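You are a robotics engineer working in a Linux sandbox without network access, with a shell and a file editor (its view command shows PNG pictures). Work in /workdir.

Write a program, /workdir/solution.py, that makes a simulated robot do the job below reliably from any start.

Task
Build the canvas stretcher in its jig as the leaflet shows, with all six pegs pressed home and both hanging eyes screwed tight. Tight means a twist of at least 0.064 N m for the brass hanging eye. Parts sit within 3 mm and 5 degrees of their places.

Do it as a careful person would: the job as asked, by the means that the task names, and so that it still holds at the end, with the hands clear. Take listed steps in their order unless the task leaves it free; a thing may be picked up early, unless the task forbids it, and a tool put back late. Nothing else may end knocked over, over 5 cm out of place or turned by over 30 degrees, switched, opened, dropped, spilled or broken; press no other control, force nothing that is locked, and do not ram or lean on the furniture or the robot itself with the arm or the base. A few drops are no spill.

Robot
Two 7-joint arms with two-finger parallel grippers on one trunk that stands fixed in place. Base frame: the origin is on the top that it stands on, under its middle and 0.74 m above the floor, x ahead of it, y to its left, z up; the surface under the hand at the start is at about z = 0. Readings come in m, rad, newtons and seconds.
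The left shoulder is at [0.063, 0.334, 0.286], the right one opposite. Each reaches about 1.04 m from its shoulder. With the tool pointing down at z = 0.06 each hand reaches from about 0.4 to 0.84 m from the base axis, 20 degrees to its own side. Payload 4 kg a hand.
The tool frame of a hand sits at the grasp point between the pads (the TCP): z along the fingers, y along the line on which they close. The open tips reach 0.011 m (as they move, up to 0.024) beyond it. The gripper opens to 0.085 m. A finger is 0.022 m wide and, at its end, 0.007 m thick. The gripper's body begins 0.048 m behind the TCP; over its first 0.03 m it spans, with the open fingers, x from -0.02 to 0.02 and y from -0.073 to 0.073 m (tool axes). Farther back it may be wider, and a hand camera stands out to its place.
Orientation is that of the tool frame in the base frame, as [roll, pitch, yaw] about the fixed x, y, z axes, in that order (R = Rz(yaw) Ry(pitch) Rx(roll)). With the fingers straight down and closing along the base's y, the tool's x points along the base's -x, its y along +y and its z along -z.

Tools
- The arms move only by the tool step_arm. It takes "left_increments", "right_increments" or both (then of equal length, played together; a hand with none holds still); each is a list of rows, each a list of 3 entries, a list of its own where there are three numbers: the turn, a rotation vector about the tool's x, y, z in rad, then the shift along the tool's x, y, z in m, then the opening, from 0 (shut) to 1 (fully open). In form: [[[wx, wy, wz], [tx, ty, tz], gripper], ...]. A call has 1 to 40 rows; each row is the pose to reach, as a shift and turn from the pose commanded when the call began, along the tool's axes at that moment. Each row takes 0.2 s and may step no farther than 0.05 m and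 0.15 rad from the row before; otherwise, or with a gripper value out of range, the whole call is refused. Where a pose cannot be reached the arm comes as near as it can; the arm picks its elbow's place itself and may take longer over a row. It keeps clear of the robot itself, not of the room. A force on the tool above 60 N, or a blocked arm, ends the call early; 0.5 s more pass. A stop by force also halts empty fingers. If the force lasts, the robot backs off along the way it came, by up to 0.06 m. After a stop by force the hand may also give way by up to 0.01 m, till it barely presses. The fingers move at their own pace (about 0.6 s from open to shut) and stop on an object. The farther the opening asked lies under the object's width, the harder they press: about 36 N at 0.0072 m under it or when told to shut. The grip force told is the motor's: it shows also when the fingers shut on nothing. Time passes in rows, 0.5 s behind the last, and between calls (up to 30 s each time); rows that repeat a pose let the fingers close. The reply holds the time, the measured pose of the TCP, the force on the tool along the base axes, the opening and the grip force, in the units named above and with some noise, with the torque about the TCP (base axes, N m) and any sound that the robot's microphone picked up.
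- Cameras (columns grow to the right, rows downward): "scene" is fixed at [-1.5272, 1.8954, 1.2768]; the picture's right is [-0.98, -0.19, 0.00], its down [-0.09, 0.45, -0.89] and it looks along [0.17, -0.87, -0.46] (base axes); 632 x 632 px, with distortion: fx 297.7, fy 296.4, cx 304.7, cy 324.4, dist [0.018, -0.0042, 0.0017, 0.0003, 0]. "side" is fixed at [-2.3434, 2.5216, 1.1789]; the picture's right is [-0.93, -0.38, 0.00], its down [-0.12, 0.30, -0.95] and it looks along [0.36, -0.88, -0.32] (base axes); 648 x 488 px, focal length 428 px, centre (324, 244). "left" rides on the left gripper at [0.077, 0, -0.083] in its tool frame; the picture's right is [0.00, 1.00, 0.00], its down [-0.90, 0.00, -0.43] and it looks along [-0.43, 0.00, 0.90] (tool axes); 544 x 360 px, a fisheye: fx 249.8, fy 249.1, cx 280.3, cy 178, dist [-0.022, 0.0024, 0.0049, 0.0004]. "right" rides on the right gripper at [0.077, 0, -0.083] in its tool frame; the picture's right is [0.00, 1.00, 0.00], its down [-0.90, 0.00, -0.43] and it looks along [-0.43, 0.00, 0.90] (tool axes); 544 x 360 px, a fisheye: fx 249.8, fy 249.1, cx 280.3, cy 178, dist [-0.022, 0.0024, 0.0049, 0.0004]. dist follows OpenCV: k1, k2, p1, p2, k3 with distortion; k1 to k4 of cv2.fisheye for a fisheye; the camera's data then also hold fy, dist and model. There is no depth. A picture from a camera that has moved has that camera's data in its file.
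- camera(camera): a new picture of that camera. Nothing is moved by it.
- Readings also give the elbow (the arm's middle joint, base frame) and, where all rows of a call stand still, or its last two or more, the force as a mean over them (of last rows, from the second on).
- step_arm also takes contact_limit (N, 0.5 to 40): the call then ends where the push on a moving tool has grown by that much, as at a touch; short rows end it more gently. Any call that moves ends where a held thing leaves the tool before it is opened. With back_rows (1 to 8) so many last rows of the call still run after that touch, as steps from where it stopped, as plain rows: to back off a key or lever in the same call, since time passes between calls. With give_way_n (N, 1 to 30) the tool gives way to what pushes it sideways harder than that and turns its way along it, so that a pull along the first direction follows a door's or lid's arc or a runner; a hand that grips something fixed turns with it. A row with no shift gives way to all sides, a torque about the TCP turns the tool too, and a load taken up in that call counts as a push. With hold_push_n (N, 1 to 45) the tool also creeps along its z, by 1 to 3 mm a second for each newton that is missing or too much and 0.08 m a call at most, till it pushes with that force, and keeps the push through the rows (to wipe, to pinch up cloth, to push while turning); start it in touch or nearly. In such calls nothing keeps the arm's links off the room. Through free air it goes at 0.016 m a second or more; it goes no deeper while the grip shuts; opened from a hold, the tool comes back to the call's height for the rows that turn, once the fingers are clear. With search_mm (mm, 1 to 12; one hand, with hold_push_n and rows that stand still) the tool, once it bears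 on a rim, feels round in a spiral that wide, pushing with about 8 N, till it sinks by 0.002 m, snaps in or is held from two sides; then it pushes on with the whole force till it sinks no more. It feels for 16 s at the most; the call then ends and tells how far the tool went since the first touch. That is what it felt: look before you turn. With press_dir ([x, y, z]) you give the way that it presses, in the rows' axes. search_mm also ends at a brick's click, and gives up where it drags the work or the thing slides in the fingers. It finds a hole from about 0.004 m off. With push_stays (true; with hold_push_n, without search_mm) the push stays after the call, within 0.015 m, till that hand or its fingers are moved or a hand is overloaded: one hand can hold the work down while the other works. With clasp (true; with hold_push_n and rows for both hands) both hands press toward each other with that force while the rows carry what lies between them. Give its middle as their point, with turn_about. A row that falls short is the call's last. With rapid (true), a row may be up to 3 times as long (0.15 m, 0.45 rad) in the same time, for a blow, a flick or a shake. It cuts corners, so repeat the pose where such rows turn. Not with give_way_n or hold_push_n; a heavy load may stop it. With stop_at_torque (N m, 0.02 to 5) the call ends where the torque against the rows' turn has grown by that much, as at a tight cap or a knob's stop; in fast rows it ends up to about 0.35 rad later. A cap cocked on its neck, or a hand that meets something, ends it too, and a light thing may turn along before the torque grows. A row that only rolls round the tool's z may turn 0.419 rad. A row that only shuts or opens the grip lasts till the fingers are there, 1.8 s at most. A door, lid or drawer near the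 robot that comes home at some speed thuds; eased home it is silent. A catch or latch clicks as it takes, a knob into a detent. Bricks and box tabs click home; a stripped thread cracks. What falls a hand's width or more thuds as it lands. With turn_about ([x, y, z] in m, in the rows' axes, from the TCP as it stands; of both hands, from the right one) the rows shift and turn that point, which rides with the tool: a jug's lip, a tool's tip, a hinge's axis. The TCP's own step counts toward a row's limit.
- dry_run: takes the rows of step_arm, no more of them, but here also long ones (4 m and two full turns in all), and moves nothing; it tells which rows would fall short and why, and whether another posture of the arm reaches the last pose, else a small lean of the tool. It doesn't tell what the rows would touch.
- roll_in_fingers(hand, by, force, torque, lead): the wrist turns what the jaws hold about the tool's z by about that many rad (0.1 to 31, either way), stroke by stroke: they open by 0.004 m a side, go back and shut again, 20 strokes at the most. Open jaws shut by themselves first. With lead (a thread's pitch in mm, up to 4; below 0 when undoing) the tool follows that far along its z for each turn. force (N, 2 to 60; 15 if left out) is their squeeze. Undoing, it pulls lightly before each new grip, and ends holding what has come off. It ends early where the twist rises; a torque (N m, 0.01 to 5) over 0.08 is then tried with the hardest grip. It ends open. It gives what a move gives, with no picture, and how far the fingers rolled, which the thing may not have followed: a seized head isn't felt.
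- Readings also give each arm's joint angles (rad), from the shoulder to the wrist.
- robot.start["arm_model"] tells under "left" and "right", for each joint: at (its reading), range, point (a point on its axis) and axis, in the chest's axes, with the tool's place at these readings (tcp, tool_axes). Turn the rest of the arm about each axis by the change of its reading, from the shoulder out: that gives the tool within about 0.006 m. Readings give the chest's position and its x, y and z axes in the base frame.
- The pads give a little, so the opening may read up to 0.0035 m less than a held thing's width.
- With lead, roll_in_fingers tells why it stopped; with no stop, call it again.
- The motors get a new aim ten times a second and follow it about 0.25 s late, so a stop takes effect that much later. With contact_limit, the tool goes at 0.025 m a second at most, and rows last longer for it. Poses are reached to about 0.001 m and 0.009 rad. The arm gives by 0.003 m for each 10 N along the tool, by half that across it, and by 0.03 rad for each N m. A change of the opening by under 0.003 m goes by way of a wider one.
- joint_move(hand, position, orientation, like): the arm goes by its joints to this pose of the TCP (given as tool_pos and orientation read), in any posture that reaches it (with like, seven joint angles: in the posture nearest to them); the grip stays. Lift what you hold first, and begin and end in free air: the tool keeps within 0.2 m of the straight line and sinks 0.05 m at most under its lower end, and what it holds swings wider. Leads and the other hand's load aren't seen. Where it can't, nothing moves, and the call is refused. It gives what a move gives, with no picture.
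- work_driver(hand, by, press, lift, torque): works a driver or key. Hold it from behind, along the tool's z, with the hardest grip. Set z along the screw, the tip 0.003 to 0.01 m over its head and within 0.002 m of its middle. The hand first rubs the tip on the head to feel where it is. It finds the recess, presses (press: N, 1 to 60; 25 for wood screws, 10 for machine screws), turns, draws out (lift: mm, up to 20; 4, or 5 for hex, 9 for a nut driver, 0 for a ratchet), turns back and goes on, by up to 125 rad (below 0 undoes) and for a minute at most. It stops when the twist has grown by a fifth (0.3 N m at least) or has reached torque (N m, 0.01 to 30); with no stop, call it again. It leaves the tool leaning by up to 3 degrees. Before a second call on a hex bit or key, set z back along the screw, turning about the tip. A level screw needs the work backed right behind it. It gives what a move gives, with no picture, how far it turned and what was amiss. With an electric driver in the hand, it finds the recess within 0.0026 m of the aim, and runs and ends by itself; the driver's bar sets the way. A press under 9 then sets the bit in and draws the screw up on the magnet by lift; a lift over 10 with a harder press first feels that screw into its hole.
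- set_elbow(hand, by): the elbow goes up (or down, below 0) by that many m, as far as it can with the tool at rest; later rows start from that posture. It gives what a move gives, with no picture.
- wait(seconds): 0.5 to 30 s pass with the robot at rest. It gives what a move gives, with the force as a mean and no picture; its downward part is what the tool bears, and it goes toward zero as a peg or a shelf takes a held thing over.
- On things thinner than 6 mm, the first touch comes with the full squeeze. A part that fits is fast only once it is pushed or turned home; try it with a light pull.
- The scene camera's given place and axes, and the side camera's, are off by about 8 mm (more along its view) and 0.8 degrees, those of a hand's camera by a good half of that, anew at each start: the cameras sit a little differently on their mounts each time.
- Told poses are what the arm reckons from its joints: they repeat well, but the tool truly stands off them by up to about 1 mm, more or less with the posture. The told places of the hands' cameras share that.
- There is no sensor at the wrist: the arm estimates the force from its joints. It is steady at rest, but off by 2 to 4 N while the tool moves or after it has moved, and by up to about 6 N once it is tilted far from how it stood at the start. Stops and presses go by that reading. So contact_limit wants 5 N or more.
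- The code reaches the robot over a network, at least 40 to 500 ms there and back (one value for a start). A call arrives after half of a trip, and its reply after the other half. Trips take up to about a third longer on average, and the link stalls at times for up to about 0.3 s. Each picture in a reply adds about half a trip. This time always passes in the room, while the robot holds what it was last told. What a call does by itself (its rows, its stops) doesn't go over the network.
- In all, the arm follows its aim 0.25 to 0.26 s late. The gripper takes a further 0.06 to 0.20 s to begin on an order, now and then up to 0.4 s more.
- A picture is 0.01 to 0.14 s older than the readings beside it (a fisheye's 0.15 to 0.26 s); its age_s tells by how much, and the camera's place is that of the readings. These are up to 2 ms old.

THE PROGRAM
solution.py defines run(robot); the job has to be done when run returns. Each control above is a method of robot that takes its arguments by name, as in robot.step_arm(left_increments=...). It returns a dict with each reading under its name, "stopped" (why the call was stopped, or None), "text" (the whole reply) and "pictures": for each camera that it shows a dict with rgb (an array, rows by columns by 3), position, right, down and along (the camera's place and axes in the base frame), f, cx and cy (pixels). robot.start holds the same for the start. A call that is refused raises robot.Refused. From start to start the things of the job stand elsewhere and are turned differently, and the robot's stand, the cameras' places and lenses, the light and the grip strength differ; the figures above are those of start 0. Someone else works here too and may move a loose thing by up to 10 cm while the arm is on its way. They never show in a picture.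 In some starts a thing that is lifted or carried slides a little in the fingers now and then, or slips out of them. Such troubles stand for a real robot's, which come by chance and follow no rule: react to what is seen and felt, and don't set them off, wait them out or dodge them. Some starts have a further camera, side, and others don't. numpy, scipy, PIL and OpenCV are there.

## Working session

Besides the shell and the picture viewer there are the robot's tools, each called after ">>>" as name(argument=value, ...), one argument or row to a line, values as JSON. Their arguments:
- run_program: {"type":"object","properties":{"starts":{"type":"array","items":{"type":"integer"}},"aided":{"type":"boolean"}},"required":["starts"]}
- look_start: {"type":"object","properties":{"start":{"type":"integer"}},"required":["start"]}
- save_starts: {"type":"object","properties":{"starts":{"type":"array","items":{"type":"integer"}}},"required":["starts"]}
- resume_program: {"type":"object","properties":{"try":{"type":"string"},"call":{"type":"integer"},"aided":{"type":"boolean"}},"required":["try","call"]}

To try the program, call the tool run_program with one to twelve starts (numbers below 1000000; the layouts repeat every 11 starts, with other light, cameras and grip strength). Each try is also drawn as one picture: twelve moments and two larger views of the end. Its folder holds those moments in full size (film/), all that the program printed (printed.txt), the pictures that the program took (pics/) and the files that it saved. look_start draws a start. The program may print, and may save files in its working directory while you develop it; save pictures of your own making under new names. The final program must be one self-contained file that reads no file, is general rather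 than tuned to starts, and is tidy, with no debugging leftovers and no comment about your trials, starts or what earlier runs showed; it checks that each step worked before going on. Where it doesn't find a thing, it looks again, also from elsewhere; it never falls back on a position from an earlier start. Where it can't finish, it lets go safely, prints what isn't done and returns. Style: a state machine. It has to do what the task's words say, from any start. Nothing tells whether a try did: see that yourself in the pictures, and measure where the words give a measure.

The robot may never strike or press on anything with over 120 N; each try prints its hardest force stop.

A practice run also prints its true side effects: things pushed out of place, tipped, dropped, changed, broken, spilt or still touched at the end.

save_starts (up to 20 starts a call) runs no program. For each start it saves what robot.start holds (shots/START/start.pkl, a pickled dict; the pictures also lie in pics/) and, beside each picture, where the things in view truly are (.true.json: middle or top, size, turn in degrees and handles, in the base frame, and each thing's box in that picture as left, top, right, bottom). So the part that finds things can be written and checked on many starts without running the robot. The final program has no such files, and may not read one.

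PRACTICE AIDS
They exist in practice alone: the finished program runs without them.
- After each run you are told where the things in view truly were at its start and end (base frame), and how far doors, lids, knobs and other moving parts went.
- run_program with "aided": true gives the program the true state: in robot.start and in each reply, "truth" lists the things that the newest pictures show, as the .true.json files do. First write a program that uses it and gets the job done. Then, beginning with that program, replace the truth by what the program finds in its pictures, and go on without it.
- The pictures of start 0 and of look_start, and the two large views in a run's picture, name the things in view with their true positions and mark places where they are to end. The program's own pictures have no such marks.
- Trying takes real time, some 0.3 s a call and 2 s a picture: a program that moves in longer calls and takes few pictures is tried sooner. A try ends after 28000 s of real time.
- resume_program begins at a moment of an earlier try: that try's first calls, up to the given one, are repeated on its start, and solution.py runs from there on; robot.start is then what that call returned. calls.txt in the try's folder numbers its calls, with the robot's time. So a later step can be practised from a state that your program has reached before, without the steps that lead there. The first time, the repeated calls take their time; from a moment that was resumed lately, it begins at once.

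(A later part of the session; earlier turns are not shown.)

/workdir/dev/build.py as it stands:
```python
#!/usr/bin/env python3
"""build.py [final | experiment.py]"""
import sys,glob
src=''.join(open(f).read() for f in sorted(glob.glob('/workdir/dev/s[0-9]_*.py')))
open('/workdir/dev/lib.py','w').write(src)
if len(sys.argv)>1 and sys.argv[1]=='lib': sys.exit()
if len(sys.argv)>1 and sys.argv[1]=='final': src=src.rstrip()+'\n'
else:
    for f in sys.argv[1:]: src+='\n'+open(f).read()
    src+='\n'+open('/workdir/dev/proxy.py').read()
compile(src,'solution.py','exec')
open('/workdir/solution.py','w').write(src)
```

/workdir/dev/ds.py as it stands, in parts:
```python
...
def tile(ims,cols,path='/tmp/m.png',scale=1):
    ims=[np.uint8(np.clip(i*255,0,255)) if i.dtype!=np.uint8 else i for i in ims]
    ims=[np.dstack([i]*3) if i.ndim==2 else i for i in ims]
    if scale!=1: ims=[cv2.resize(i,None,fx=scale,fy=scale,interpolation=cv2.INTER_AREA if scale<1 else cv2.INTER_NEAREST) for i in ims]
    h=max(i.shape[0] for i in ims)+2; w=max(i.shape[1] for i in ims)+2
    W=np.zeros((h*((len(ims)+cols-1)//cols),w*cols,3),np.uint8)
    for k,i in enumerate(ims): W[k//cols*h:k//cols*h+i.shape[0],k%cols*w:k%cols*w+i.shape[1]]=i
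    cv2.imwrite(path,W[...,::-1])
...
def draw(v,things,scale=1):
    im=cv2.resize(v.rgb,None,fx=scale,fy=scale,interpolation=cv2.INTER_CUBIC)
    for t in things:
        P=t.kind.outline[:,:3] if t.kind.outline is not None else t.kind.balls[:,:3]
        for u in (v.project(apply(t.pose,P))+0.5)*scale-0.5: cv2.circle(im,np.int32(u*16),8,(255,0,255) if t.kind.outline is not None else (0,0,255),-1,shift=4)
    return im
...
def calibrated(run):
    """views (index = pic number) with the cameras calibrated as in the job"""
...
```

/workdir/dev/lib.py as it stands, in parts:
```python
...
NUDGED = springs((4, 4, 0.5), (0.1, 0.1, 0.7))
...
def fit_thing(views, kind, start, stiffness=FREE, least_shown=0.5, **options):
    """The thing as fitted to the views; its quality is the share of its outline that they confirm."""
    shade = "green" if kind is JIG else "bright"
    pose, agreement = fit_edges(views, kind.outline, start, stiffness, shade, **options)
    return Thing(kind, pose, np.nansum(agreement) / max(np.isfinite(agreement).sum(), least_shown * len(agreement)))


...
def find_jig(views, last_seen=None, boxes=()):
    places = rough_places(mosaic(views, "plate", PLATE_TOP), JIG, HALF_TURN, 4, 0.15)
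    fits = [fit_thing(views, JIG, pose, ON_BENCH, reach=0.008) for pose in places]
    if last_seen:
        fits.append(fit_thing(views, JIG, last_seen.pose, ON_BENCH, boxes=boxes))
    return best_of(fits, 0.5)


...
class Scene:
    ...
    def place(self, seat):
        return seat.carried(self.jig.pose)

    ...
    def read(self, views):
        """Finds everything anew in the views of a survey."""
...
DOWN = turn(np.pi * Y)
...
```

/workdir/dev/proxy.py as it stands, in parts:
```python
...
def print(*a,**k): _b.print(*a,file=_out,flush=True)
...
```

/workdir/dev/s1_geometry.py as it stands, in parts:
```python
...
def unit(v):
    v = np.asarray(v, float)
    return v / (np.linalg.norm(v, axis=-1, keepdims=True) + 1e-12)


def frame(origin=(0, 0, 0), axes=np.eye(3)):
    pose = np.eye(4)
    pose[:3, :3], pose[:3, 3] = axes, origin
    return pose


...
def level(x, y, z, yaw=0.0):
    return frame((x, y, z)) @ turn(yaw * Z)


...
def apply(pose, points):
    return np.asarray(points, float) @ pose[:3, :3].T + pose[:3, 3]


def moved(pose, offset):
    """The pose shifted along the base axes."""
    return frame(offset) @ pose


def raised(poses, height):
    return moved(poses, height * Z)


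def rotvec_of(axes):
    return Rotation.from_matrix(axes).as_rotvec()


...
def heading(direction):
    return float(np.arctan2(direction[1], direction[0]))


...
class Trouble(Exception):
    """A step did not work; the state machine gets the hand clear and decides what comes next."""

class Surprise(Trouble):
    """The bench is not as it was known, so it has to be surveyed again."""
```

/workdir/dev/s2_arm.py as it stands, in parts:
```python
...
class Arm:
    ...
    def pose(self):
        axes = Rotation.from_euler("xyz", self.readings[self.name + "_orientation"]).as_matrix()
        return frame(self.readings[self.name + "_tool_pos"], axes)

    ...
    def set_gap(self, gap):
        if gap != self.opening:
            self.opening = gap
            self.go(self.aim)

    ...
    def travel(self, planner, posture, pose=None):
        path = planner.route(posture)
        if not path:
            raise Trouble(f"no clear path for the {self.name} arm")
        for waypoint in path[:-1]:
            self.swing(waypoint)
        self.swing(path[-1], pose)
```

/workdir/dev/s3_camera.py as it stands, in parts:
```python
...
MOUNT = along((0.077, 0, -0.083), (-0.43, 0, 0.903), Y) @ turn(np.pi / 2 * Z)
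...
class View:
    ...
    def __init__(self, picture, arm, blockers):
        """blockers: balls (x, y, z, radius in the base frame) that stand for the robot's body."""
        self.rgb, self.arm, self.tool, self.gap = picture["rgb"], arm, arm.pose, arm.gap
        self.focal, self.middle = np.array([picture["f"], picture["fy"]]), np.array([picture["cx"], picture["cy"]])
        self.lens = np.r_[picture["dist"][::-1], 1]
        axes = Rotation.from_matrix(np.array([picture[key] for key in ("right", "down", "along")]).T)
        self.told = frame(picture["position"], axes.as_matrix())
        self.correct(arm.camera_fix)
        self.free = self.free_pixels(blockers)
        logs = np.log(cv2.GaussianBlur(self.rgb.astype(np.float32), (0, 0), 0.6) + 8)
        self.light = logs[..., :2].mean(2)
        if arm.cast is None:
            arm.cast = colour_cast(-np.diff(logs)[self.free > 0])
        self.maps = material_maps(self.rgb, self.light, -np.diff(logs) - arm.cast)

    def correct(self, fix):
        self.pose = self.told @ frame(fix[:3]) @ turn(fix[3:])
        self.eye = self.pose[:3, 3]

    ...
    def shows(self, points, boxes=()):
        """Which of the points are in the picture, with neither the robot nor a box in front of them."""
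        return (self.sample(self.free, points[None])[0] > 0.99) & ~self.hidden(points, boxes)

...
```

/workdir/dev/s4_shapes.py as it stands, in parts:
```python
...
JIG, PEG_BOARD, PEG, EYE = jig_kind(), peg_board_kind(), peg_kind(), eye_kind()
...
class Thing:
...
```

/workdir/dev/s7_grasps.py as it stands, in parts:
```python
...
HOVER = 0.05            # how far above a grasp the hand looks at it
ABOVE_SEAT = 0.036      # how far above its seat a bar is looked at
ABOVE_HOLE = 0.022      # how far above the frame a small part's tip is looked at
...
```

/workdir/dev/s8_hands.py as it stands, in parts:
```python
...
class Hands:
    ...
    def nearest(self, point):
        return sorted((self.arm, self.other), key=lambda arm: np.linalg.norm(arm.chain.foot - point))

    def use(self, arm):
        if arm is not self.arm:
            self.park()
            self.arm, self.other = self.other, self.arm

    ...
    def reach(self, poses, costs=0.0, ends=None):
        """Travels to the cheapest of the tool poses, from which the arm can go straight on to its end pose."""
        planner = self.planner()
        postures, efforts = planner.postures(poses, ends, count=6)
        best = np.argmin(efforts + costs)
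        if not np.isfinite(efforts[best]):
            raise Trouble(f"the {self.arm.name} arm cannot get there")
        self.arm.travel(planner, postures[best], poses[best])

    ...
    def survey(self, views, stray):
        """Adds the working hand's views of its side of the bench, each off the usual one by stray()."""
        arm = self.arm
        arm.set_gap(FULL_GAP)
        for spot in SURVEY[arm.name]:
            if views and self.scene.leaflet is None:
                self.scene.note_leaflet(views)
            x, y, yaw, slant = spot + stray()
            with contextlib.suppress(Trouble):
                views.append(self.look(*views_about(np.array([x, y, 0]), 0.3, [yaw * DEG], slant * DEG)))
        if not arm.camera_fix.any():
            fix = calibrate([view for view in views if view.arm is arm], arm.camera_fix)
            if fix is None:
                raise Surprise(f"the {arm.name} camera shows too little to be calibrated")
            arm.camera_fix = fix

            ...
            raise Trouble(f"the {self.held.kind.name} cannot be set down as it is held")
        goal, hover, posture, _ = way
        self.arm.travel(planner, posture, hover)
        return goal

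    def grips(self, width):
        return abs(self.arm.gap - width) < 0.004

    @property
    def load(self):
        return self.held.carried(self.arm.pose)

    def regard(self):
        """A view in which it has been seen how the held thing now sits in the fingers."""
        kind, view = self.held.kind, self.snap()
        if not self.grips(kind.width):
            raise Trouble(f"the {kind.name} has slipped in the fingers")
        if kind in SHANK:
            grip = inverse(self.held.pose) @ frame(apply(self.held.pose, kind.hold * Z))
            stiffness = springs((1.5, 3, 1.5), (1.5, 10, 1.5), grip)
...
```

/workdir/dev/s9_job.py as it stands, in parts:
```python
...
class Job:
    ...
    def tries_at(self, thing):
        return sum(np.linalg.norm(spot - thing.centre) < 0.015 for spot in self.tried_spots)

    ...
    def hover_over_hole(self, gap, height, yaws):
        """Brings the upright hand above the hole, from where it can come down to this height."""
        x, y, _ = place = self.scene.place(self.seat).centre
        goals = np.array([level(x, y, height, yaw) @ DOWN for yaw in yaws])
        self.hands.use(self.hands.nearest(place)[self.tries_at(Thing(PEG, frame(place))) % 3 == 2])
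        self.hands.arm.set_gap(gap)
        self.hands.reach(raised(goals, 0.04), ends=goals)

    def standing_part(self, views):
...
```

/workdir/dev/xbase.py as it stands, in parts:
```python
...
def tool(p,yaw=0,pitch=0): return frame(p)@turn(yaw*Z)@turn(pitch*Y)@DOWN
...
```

```bash
cd /workdir && python3 - <<'E'
import re
def sub(f,a,b,n=1):
    s=open(f).read(); assert s.count(a)>=1,(f,a); assert n!=1 or s.count(a)==1,(f,a,s.count(a)); open(f,'w').write(s.replace(a,b))
sub('dev/s3_camera.py','''        axes = Rotation.from_matrix(np.array([picture[key] for key in ("right", "down", "along")]).T)
        self.told = frame(picture["position"], axes.as_matrix())
''','')
sub('dev/s3_camera.py','self.pose = self.told @ frame(fix[:3])','self.pose = self.tool @ MOUNT @ frame(fix[:3])')
sub('dev/s1_geometry.py','''class Surprise(Trouble):''','''class NoWay(Trouble):
    """The working arm has no posture or no path for a move; nothing has moved."""


class Surprise(Trouble):''')
sub('dev/s2_arm.py','raise Trouble(f"no clear path for','raise NoWay(f"no clear path for')
sub('dev/s8_hands.py','raise Trouble(f"the {self.arm.name} arm cannot get there")','raise NoWay(f"the {self.arm.name} arm cannot get there")')
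sub('dev/s8_hands.py','with contextlib.suppress(Trouble):\n                views.append','with contextlib.suppress(NoWay):\n                views.append')
sub('dev/s9_job.py','''        """Brings the upright hand above the hole, from where it can come down to this height."""
        x, y, _ = place = self.scene.place(self.seat).centre
        goals = np.array([level(x, y, height, yaw) @ DOWN for yaw in yaws])
        self.hands.use(self.hands.nearest(place)[self.tries_at(Thing(PEG, frame(place))) % 3 == 2])
        self.hands.arm.set_gap(gap)
        self.hands.reach(raised(goals, 0.04), ends=goals)
''','''        """Brings an upright hand above the hole, from where it can come down to this height."""
        hands, (x, y, _) = self.hands, self.scene.place(self.seat).centre
        goals = np.array([level(x, y, height, yaw) @ DOWN for yaw in yaws])
        for arm in (hands.arm, hands.other):
            hands.use(arm)
            arm.set_gap(gap)
            with contextlib.suppress(NoWay):
                return hands.reach(raised(goals, 0.04), ends=goals)
        raise Trouble(f"no hand gets at the {self.seat.kind.name} in its hole")
''')
sub('dev/s4_shapes.py','1))\n\n\n    @property','1))\n\n    @property')
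E
rm -f /tmp/fix_*.pkl
cat > /tmp/u4.py <<'E'
from ds import *
np.set_printoptions(suppress=True,precision=2,linewidth=200)
V,arms=calibrated('015_start22')
jig=find_jig(V[:13]); print(jig.pose[:3,3]*1e3,np.degrees(heading(jig.pose[:3,0])))
ims=[]
for i in (14,17,20,23,26,15,18,21,24,27):
    v=V[i]; outline=apply(jig.pose,JIG.outline[:,:3])
    near=v.shows(outline)&(unit(v.eye-outline)[:,2]>0.5)
    f=fit_thing([v],JIG,jig.pose,NUDGED,0.05)
    print(i,v.hand,near.mean().round(2),near.sum(),f.quality.round(2),(f.pose[:3,3]-jig.pose[:3,3])*1e3,np.degrees(rotvec_of(jig.pose[:3,:3].T@f.pose[:3,:3])))
    ims.append(draw(v,[f]))
tile(ims[:6],3)
E
dev/py /tmp/u4.py; dev/show 015_start22 | grep -E "==|fit|touch_down|search|follow|regard" | sed -n 1,90p
```

```text
[303.06 -60.53   0.7 ] -0.012536522256408542
14 left 0.29 41 0.43 [-0.56  1.66  0.03] [ 0.   -0.   -0.29]
17 left 0.3 42 0.2 [1.65 1.01 0.05] [0.   0.   0.45]
20 right 0.29 41 0.52 [-0.01  0.75  0.04] [-0.01  0.   -0.27]
23 right 0.27 38 0.47 [-0.19  0.81  0.  ] [ 0.    0.   -0.02]
26 left 0.5 70 0.57 [0.86 0.51 0.01] [ 0.   -0.   -0.14]
15 left 0.8 112 0.67 [-0.27 -0.26  0.23] [-0.    0.01 -0.26]
18 left 0.5 70 0.69 [0.46 0.26 0.06] [-0.   -0.   -0.22]
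21 right 0.5 70 0.59 [ 0.26  0.67 -0.01] [-0.   -0.   -0.07]
24 right 0.39 55 0.6 [0.46 0.37 0.03] [-0.    0.   -0.14]
27 left 0.54 76 0.53 [-1.14  0.02  0.08] [-0.    0.   -0.08]
== survey t 0.0 call 0 left seat None
== plan t 85.1 call 42 right seat 12
== pick t 102.3 call 43 left seat 0
    fit long bar q0.97 [300.1 301.1  15.7] yaw1.1 tilt0.6 | err [0.1 1.1 0.7] true yaw 1 tilt 0 moved [0.2 0.4 0.4]
    touch_down ends 4.5 above, off [0.2 0.4]
    touch_down ends -0.9 above, off [0.1 0. ]
== lay_bar t 122.8 call 55 left seat 0
    regard
    fit long bar q0.71 [203.4 -57.7  62.9] yaw90.4 tilt0.8 | err [-1.6  0.3  0.9] true yaw 91 tilt 0 moved [-1.5  2.   0.5]
    follow
    touch_down ends 7.3 above, off [-0.6  0.3]
  #65 step_arm l {'hold_push_n': 10, 'search_mm': 3} t 154.8 [0.2049, -0.0341, 0.0439] F [0.4, -0.2, -1.6] gap 0.032 31.8
== check_bar t 157.8 call 67 left seat 0
    follow
    fit jig q0.82 [301.9 -59.5   8.9] yaw-0.1 tilt0.1 | err [-1.1  0.5 -4.1] true yaw -90 tilt 0 moved [-0.9  0.1  0.2]
    fit long bar q1.00 [204.2 -59.2  27.1] yaw89.6 tilt0.6 | err [-0.8  0.8  1.1] true yaw 90 tilt 0 moved [0.8 0.1 0.7]
== plan t 163.9 call 70 left seat 12
== pick t 163.9 call 70 left seat 1
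    fit long bar q1.00 [496.7 399.3   9.7] yaw-9.2 tilt1.3 | err [0.7 1.3 0.7] true yaw 171 tilt 0 moved [0.9 0.5 0.5]
    touch_down ends 5.0 above, off [ 0.2 -0.1]
    touch_down ends -1.3 above, off [ 0.1 -0.1]
== lay_bar t 183.5 call 80 left seat 1
    regard
    fit long bar q0.82 [400.2 -59.   62.6] yaw-90.2 tilt0.2 | err [-0.8 -0.   1.6] true yaw 90 tilt 1 moved [-0.1  0.6  0.3]
    follow
    touch_down ends 1.2 above, off [0.8 0.2]
== check_bar t 203.0 call 91 left seat 1
    follow
    fit jig q0.88 [301.8 -59.6   8.9] yaw-0.1 tilt0.1 | err [-1.2  0.4 -4.1] true yaw -90 tilt 0 moved [-0.1 -0.1  0. ]
    fit long bar q1.00 [400.5 -59.9  27. ] yaw89.6 tilt0.7 | err [-1.5  0.1  1. ] true yaw 90 tilt 0 moved [ 0.2 -0.1  0.6]
== plan t 209.8 call 94 left seat 12
== pick t 216.4 call 96 right seat 2
    fit short bar q1.00 [ 303.9 -350.    15.1] yaw-0.1 tilt0.1 | err [0.9 0.  0.1] true yaw 0 tilt 0 moved [0.4 0.3 0.2]
    touch_down ends 5.2 above, off [ 0.1 -0.1]
    touch_down ends -0.8 above, off [ 0.2 -0.5]
== lay_bar t 233.6 call 106 right seat 2
    regard
    fit short bar q0.96 [303.8  75.3  62.8] yaw179.6 tilt0.1 | err [ 0.8 -0.7 -0.2] true yaw 180 tilt 0 moved [ 1.4 -1.3  0.2]
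    follow
    touch_down ends 8.0 above, off [-0.2  0.1]
  #116 step_arm r {'hold_push_n': 10, 'search_mm': 3} t 260.6 [0.276, 0.0766, 0.0433] F [-0.6, 0.8, 1.3] gap 0.032 31.8
== check_bar t 263.4 call 118 right seat 2
    follow
    fit jig q0.86 [304.3 -59.8   8.9] yaw-0.2 tilt0.1 | err [ 1.3 -0.8 -4.1] true yaw -90 tilt 0 moved [ 2.5 -0.2  0. ]
    fit short bar q0.98 [305.6  76.5  26.5] yaw0.2 tilt0.3 | err [ 0.6 -0.5  0.5] true yaw -180 tilt 0 moved [ 0.7 -0.1 -0.1]
== plan t 269.3 call 121 right seat 12
== pick t 269.3 call 121 right seat 3
    fit short bar q1.00 [ 303.8 -287.9   15. ] yaw-0.1 tilt0.3 | err [ 0.8  0.1 -0. ] true yaw 0 tilt 0 moved [0.3 0.1 0.2]
    touch_down ends 4.7 above, off [-0.6 -0.2]
    touch_down ends -0.6 above, off [-0.2  0.4]
== lay_bar t 286.9 call 131 right seat 3
    regard
    fit short bar q0.96 [ 304.2 -196.5   62.5] yaw0.0 tilt0.3 | err [1.2 0.5 0.5] true yaw 0 tilt 0 moved [0.2 0.  0.3]
    follow
    touch_down ends -0.1 above, off [-0.3  0. ]
== check_bar t 302.2 call 141 right seat 3
    follow
    fit jig q0.81 [303.9 -58.7   9. ] yaw-0.1 tilt0.1 | err [ 0.9  0.3 -4. ] true yaw -90 tilt 0 moved [-0.4  1.1  0. ]
    fit short bar q0.96 [ 302.8 -196.7   26.6] yaw-0.2 tilt0.3 | err [ 0.8 -0.7  0.6] true yaw 0 tilt 0 moved [-0.8 -1.4  0.4]
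== plan t 308.2 call 144 right seat 12
== pick t 313.1 call 145 left seat 4
    fit brace q0.99 [302.6 171.9  15.2] yaw1.1 tilt0.3 | err [-0.4 -0.1  0.2] true yaw 1 tilt 0 moved [-0.  -0.9  0.3]
    touch_down ends 5.2 above, off [-0.1 -0.1]
    touch_down ends -0.7 above, off [ 0.4 -0. ]
== lay_bar t 330.0 call 155 left seat 4
    regard
    fit brace q0.75 [303.8 -58.9  60.6] yaw0.1 tilt3.3 | err [-1.2 -0.9  1.6] true yaw 0 tilt 3 moved [ 0.  -0.2 -1.8]
    follow
    fit jig q0.64 [302.3 -59.5   9. ] yaw-0.2 tilt0.1 | err [-0.7 -0.5 -4. ] true yaw -90 tilt 0 moved [-1.7 -0.8 -0. ]
    touch_down ends 0.9 above, off [ 0.  -0.1]
== check_bar t 342.4 call 162 left seat 4
    follow
    fit jig q0.76 [301.1 -58.    9. ] yaw-0.3 tilt0.1 | err [-1.9  1.  -4. ] true yaw -90 tilt 0 moved [-1.2  1.5  0. ]
    fit brace q0.95 [301.7 -58.4  26.8] yaw-0.6 tilt0.8 | err [-2.3  0.6  0.8] true yaw 0 tilt 0 moved [ 0.7 -0.4  0.3]
== examine t 348.2 call 165 left seat 12
    follow
    fit peg board q1.00 [ 293.6 -449.8   13.1] yaw-0.1 tilt0.0 | err [ -9.4 -64.8   0.1] true yaw -90 tilt 0 moved [0.1 0.4 0.2]
== plan t 366.9 call 173 right seat 12
== pick t 366.9 call 173 right seat 9
    fit peg q0.93 [ 478.3 -482.1    8.9] yaw-82.8 tilt90.5 | err [ 0.3 -0.1  0.9] true yaw 97 tilt 90 moved [-0.3  0.2 -0. ]
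    touch_down ends 4.8 above, off [-0.3  0.4]
    touch_down ends -1.0 above, off [-0.8  0.3]
== insert t 388.6 call 183 right seat 9
    regard
    fit peg q0.93 [ 203.2 -194.    71.3] yaw-160.3 tilt1.0 | err [ 1.2  0.  -0.7] true yaw -26 tilt 1 moved [1.2 0.3 0.1]
    fit peg q0.87 [ 203.2 -194.6   71.9] yaw-160.2 tilt9.2 | err [ 1.2 -0.6 -0.1] true yaw -26 tilt 1 moved [0.3 2.3 0.3]
    fit peg q0.70 [ 202.5 -191.8   71.4] yaw-160.3 tilt17.6 | err [ 0.5  2.2 -0.6] true yaw -26 tilt 1 moved [ 1.4 -0.1 -0.2]
    fit short bar q1.00 [ 303.  -196.4   26.2] yaw0.1 tilt0.1 | err [ 1.  -0.4  0.2] true yaw 0 tilt 0 moved [ 2.6 -1.8 -0.1]
    touch_down ends -8.9 above, off [0.7 0.6]
== press t 408.4 call 195 right seat 9
```

View /tmp/m.png

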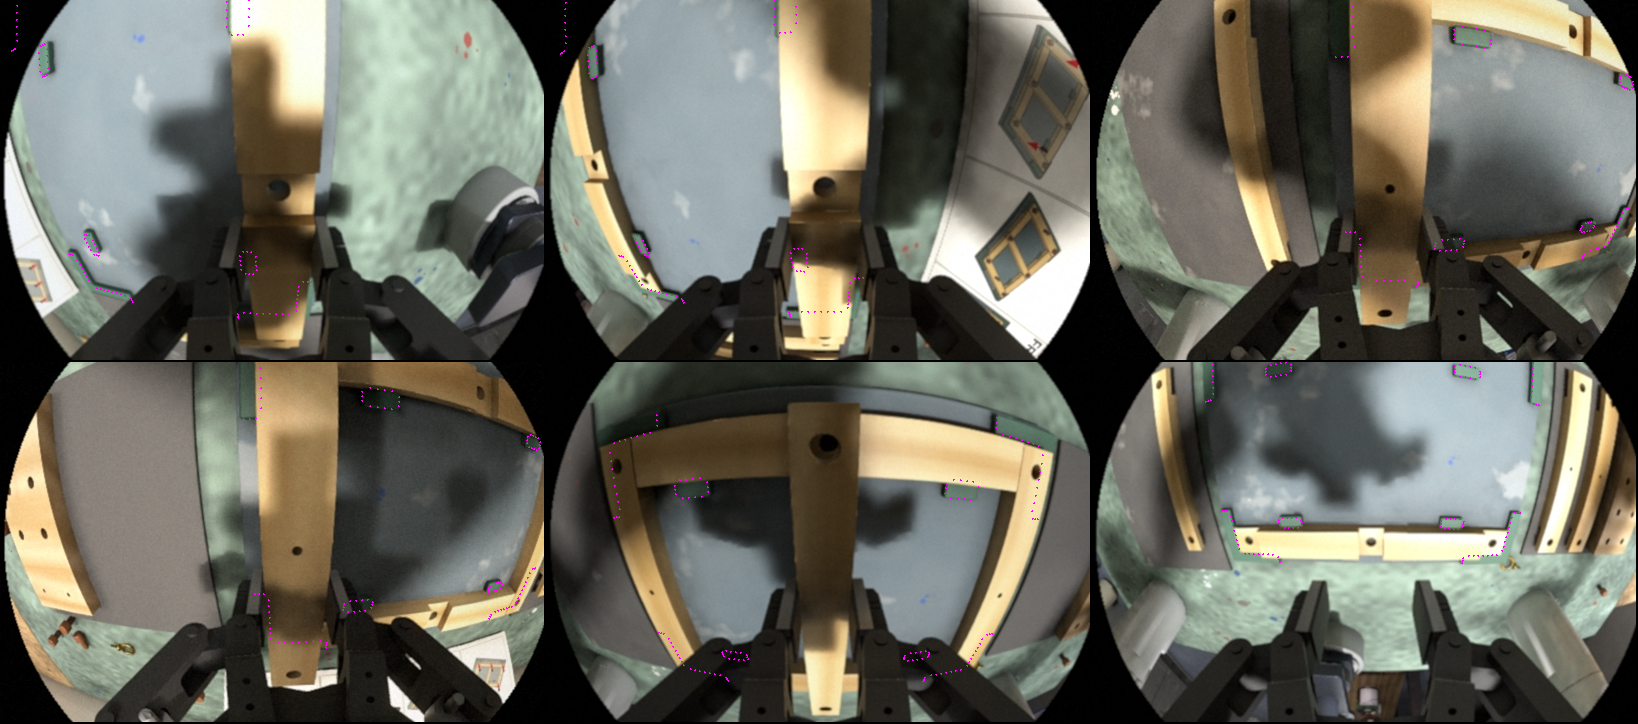

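```bash
cd /workdir && sed -i 's/^ABOVE_SEAT = 0.036 /ABOVE_SEAT = 0.085 /' dev/s7_grasps.py
python3 dev/build.py dev/probe.py && grep -n ABOVE_SEAT dev/s*.py
```

```text
dev/s7_grasps.py:6:ABOVE_SEAT = 0.085      # how far above its seat a bar is looked at
dev/s7_grasps.py:114:        yaws, hover = (0, np.pi), ABOVE_SEAT
dev/s9_job.py:159:            arm.rise(goal[2, 3] + ABOVE_SEAT - arm.aim[2, 3])
```

>>> run_program(
  starts=[22],
  aided=true,
)

```text
start 22: the program ran to its end; ended at 2160 s after 953 calls; force stops 0; side effects: none; picture: runs/016_start22/film.png
truly, at the start (base frame, m): long stretcher bar middle [0.3, 0.3, 0.015], turned 1.0 degrees; long stretcher bar middle [0.496, 0.398, 0.009], turned 171.0 degrees; narrow cross brace middle [0.303, 0.172, 0.015], turned 1.0 degrees; short stretcher bar middle [0.303, -0.288, 0.015], turned 0.0 degrees; short stretcher bar middle [0.303, -0.35, 0.015], turned 0.0 degrees; wooden peg middle [0.09, -0.511, 0.014], turned 125.0 degrees; wooden peg middle [0.3, -0.52, 0.014], turned -136.0 degrees; wooden peg middle [0.539, -0.311, 0.014], turned 165.0 degrees; wooden peg middle [0.439, -0.48, 0.014], turned -91.0 degrees; wooden peg middle [0.478, -0.482, 0.008], turned 97.0 degrees; wooden peg middle [0.48, -0.545, 0.014], turned -2.0 degrees; brass hanging eye middle [0.477, -0.406, 0.004], turned 168.0 degrees; brass hanging eye middle [0.157, -0.25, 0.004], turned -17.0 degrees; stretcher leaflet middle [0.593, -0.06, 0.133], turned -90.0 degrees; stretcher jig middle [0.303, -0.06, 0.013], turned -90.0 degrees; peg board middle [0.303, -0.385, 0.013], turned -90.0 degrees
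truly, at the end (base frame, m): long stretcher bar middle [0.203, -0.06, 0.026], turned 90.0 degrees; long stretcher bar middle [0.4, -0.06, 0.026], turned 90.0 degrees; narrow cross brace middle [0.301, -0.061, 0.026], turned 0.0 degrees; short stretcher bar middle [0.302, -0.197, 0.026], turned 0.0 degrees; short stretcher bar middle [0.3, 0.076, 0.026], turned -180.0 degrees; wooden peg middle [0.203, -0.06, 0.033], turned -57.0 degrees; wooden peg middle [0.4, -0.197, 0.033], turned -57.0 degrees; wooden peg middle [0.202, 0.076, 0.033], turned -114.0 degrees; wooden peg middle [0.4, -0.06, 0.033], turned 7.0 degrees; wooden peg middle [0.203, -0.197, 0.033], turned -24.0 degrees; wooden peg middle [0.399, 0.076, 0.033], turned 99.0 degrees; brass hanging eye middle [0.302, -0.197, 0.041], turned -120.0 degrees; brass hanging eye middle [0.3, 0.076, 0.041], turned -146.0 degrees; peg board middle [0.303, -0.385, 0.013], turned -90.0 degrees; basket middle [0.233, -0.86, 0.03], turned -90.0 degrees; inkpot middle [0.083, -0.86, 0.028], turned -70.0 degrees
truly, parts that move: white picture box inner wall turns from 90 (shut) to 0 (open) degrees: 0 at the start, 0 to 0 on the way, 0 at the end; white picture box front wall turns from 90 (shut) to 0 (open) degrees: -0 at the start, -0 to -0 on the way, -0 at the end; white picture box right side turns from 90 (shut) to 0 (open) degrees: 0 at the start, 0 to 0 on the way, 0 at the end; white picture box lid turns from 90 (shut) to 0 (open) degrees: 0 at the start, 0 to 0 on the way, 0 at the end
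done 13/13 t=2160 412:the eye did not come up; 475:the fingers missed the eye; 520:stopped (right hand): the held thing left the tool; 607:stopped (right hand): the held thing left the tool; 813:the fingers missed the eye; 830:stopped (right hand): the held thing left the tool
```

```bash
cd /workdir && dev/show 016_start22 | grep -E "^==|!!|grasp|examined" | cut -c1-150
```

```text
== survey t 0.0 call 0 left seat None
== plan t 84.9 call 42 right seat 12
    grasp cost 2.7 lean 0 gap 52 width 32 pad 27.0,-5.0 seat 0
== pick t 103.3 call 43 left seat 0
== lay_bar t 122.5 call 54 left seat 0
== check_bar t 159.4 call 62 left seat 0
== plan t 165.5 call 65 left seat 12
    grasp cost 1.6 lean 1 gap 52 width 32 pad 27.0,-7.5 seat 1
== pick t 165.5 call 65 left seat 1
== lay_bar t 188.4 call 77 left seat 1
== check_bar t 214.3 call 90 left seat 1
== plan t 221.2 call 93 left seat 12
    grasp cost 2.3 lean 0 gap 52 width 32 pad 27.0,-5.0 seat 2
== pick t 227.7 call 95 right seat 2
== lay_bar t 245.4 call 105 right seat 2
== check_bar t 259.7 call 112 right seat 2
== plan t 265.7 call 115 right seat 12
    grasp cost 2.1 lean 0 gap 52 width 32 pad 27.0,-5.0 seat 3
== pick t 265.7 call 115 right seat 3
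== lay_bar t 286.6 call 127 right seat 3
== check_bar t 303.2 call 137 right seat 3
== plan t 308.7 call 140 right seat 12
    grasp cost 1.6 lean 0 gap 44 width 24 pad -27.0,-5.0 seat 4
== pick t 313.7 call 141 left seat 4
== lay_bar t 331.7 call 151 left seat 4
== check_bar t 345.9 call 159 left seat 4
== examine t 352.0 call 162 left seat 12
    examined peg q0.95 [ 477.6 -482.1    7.7] yaw-82.3 tilt90.3 | err [-0.4 -0.1 -0.3] true yaw 97 tilt 90
== plan t 371.7 call 170 right seat 12
    grasp cost 5.0 lean 15 gap 30 width 16 pad 1.5,4.0 seat 9
== pick t 371.7 call 170 right seat 9
== insert t 392.7 call 180 right seat 9
== press t 419.9 call 197 right seat 9
== examine t 444.0 call 208 left seat 12
    examined peg q0.94 [ 538.1 -311.1   14.2] yaw77.4 tilt1.9 | err [-0.9 -0.1  0.2] true yaw 165 tilt 0
== plan t 464.4 call 217 right seat 12
    grasp cost 1.7 lean 15 gap 30 width 16 pad 0.0,7.0 seat 5
== pick t 464.4 call 217 right seat 5
== insert t 486.8 call 228 right seat 5
== press t 502.4 call 237 right seat 5
== examine t 516.5 call 245 right seat 12
    examined peg q0.89 [ 480.1 -544.1   14.9] yaw-0.9 tilt9.4 | err [0.1 0.9 0.9] true yaw -2 tilt 0
== plan t 528.6 call 252 right seat 12
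    grasp cost 1.3 lean 15 gap 30 width 16 pad 4.5,7.0 seat 6
== pick t 528.6 call 252 right seat 6
== insert t 549.6 call 262 right seat 6
== press t 569.7 call 273 right seat 6
== examine t 583.6 call 281 right seat 12
    examined peg q0.92 [  90.4 -511.3   16.1] yaw2.1 tilt1.0 | err [ 0.4 -0.3  2.1] true yaw 125 tilt 0
== plan t 599.8 call 288 right seat 12
    grasp cost 2.5 lean 30 gap 30 width 16 pad -4.5,7.0 seat 7
== pick t 599.8 call 288 right seat 7
== insert t 624.6 call 300 right seat 7
== press t 646.0 call 311 right seat 7
== examine t 660.7 call 319 right seat 12
    examined peg q0.89 [ 439.3 -479.1   15.1] yaw1.6 tilt10.0 | err [0.3 0.9 1.1] true yaw -91 tilt 0
== plan t 670.8 call 325 right seat 12
    grasp cost 1.2 lean 15 gap 30 width 16 pad 4.5,7.0 seat 8
== pick t 670.8 call 325 right seat 8
== insert t 695.0 call 337 right seat 8
== press t 712.9 call 347 right seat 8
== examine t 726.7 call 355 right seat 12
    examined peg q0.95 [ 299.5 -519.9   13.9] yaw0.9 tilt0.7 | err [-0.5  0.1 -0.1] true yaw -136 tilt 0
== plan t 738.6 call 361 right seat 12
    grasp cost 1.5 lean 0 gap 30 width 16 pad 4.5,7.0 seat 10
== pick t 738.6 call 361 right seat 10
== insert t 763.8 call 373 right seat 10
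== press t 780.0 call 383 right seat 10
== examine t 793.5 call 391 right seat 12
    examined eye q0.94 [ 477.3 -405.6    4.6] yaw167.3 tilt97.8 | err [0.3 0.4 0.6] true yaw 168 tilt 97
== plan t 804.7 call 398 right seat 12
    grasp cost 6.0 lean 45 gap 36 width 22 pad -9.0,2.0 seat 11
== pick t 804.7 call 398 right seat 11
!! TROUBLE the eye did not come up
== recover t 836.6 call 412 right seat 11
== survey t 838.5 call 413 right seat 11
== examine t 932.8 call 456 left seat 12
    examined eye q0.90 [ 454.5 -398.1    3.6] yaw102.2 tilt99.2 | err [-0.5 -0.1 -0.4] true yaw 101 tilt 97
== plan t 959.6 call 463 right seat 12
    grasp cost 3.6 lean 7 gap 36 width 22 pad -6.0,2.0 seat None
== pick t 959.6 call 463 right seat None
!! TROUBLE the fingers missed the eye
== recover t 982.9 call 475 right seat None
== examine t 984.9 call 476 right seat 12
    examined eye q0.88 [ 157.1 -250.5    4.7] yaw163.3 tilt97.1 | err [ 0.1 -0.5  0.7] true yaw -17 tilt 97
== plan t 1003.0 call 484 right seat 12
    grasp cost 4.4 lean 30 gap 36 width 22 pad -9.0,2.0 seat None
== pick t 1003.0 call 484 right seat None
== set_down t 1023.0 call 494 right seat None
== examine t 1043.3 call 500 right seat 12
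    examined eye q0.92 [ 534.9 -475.8    4.5] yaw-39.6 tilt102.2 | err [-0.1  0.2  0.5] true yaw 140 tilt 97
== plan t 1052.5 call 506 right seat 12
    grasp cost 4.9 lean 60 gap 36 width 22 pad -9.0,2.0 seat 11
== pick t 1052.5 call 506 right seat 11
== insert t 1077.1 call 519 right seat 11
!! TROUBLE stopped (right hand): the held thing left the tool; the commanded pose is now the measured one
== recover t 1080.8 call 520 right seat 11
== survey t 1082.2 call 521 right seat 11
== examine t 1173.8 call 563 left seat 12
    examined eye q0.88 [ 450.5 -223.9    4.3] yaw-40.0 tilt100.3 | err [-0.5  0.1  0.3] true yaw 140 tilt 97
== plan t 1204.3 call 571 right seat 12
    grasp cost 3.1 lean 0 gap 50 width 38 pad -3.0,3.0 seat None
== pick t 1204.3 call 571 right seat None
== set_down t 1228.1 call 583 right seat None
== examine t 1242.2 call 588 right seat 12
    examined eye q0.92 [ 568.4 -387.6    3. ] yaw-78.3 tilt96.6 | err [ 0.4 -0.6 -1. ] true yaw 102 tilt 97
== plan t 1253.9 call 594 right seat 12
    grasp cost 6.5 lean 45 gap 36 width 22 pad 9.0,2.0 seat 11
== pick t 1253.9 call 594 right seat 11
== insert t 1278.8 call 606 right seat 11
!! TROUBLE stopped (right hand): the held thing left the tool; the commanded pose is now the measured one
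== recover t 1280.1 call 607 right seat 11
== survey t 1281.5 call 608 right seat 11
== examine t 1379.4 call 650 left seat 12
    examined eye q0.93 [ 627.1 -347.8    3.7] yaw61.5 tilt97.9 | err [ 0.1  0.2 -0.3] true yaw 61 tilt 97
== plan t 1406.8 call 658 right seat 12
    grasp cost 3.8 lean 30 gap 50 width 38 pad -8.7,2.4 seat None
== pick t 1406.8 call 658 right seat None
== set_down t 1428.1 call 668 right seat None
== examine t 1439.9 call 672 right seat 12
    examined eye q0.91 [ 555.9 -443.8    3.7] yaw40.6 tilt97.5 | err [-0.1  0.2 -0.3] true yaw 40 tilt 97
== plan t 1453.6 call 678 right seat 12
    grasp cost 3.0 lean 0 gap 50 width 38 pad 7.5,2.4 seat None
== pick t 1453.6 call 678 right seat None
== set_down t 1476.6 call 690 right seat None
== examine t 1488.6 call 694 right seat 12
    examined eye q0.90 [ 560.  -442.2    3.4] yaw-1.2 tilt96.6 | err [-0.  -0.2 -0.6] true yaw -1 tilt 97
== plan t 1499.5 call 700 right seat 12
    grasp cost 2.7 lean 0 gap 50 width 38 pad 7.5,2.3 seat None
== pick t 1499.5 call 700 right seat None
== set_down t 1521.2 call 710 right seat None
== examine t 1534.0 call 714 right seat 12
    examined eye q0.94 [ 538.  -507.5    3.8] yaw-78.4 tilt94.2 | err [-0.   0.5 -0.2] true yaw -79 tilt 97
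== plan t 1543.8 call 720 right seat 12
    grasp cost 5.4 lean 45 gap 36 width 22 pad 9.0,2.0 seat 11
== pick t 1543.8 call 720 right seat 11
== insert t 1568.2 call 732 right seat 11
== screw t 1589.4 call 740 right seat 11
== examine t 1764.4 call 795 right seat 12
    examined eye q0.92 [ 456.8 -411.6    3.7] yaw81.7 tilt101.5 | err [ 0.8 -0.6 -0.3] true yaw 80 tilt 97
== plan t 1776.3 call 801 right seat 12
    grasp cost 6.7 lean 30 gap 36 width 22 pad 7.5,2.0 seat 12
== pick t 1776.3 call 801 right seat 12
!! TROUBLE the fingers missed the eye
== recover t 1802.0 call 813 right seat 12
== examine t 1803.9 call 814 right seat 12
    examined eye q0.94 [ 449.9 -421.6    3.6] yaw78.3 tilt95.2 | err [-0.1 -0.6 -1.4] true yaw 79 tilt 98
== plan t 1813.9 call 820 right seat 12
    grasp cost 6.5 lean 30 gap 36 width 22 pad 7.5,2.0 seat 12
== pick t 1813.9 call 820 right seat 12
== insert t 1831.4 call 829 right seat 12
!! TROUBLE stopped (right hand): the held thing left the tool; the commanded pose is now the measured one
== recover t 1837.3 call 830 right seat 12
== survey t 1838.7 call 831 right seat 12
== examine t 1922.7 call 873 left seat 12
    examined eye q0.91 [ 353.9 -284.7   10.1] yaw135.8 tilt97.4 | err [-0.1  0.3  0.1] true yaw 135 tilt 97
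== plan t 1947.4 call 880 right seat 12
    grasp cost 4.7 lean 45 gap 36 width 22 pad 9.0,2.0 seat 12
== pick t 1947.4 call 880 right seat 12
== insert t 1969.3 call 892 right seat 12
== screw t 1989.7 call 902 right seat 12
== finish t 2156.8 call 952 right seat 12
```

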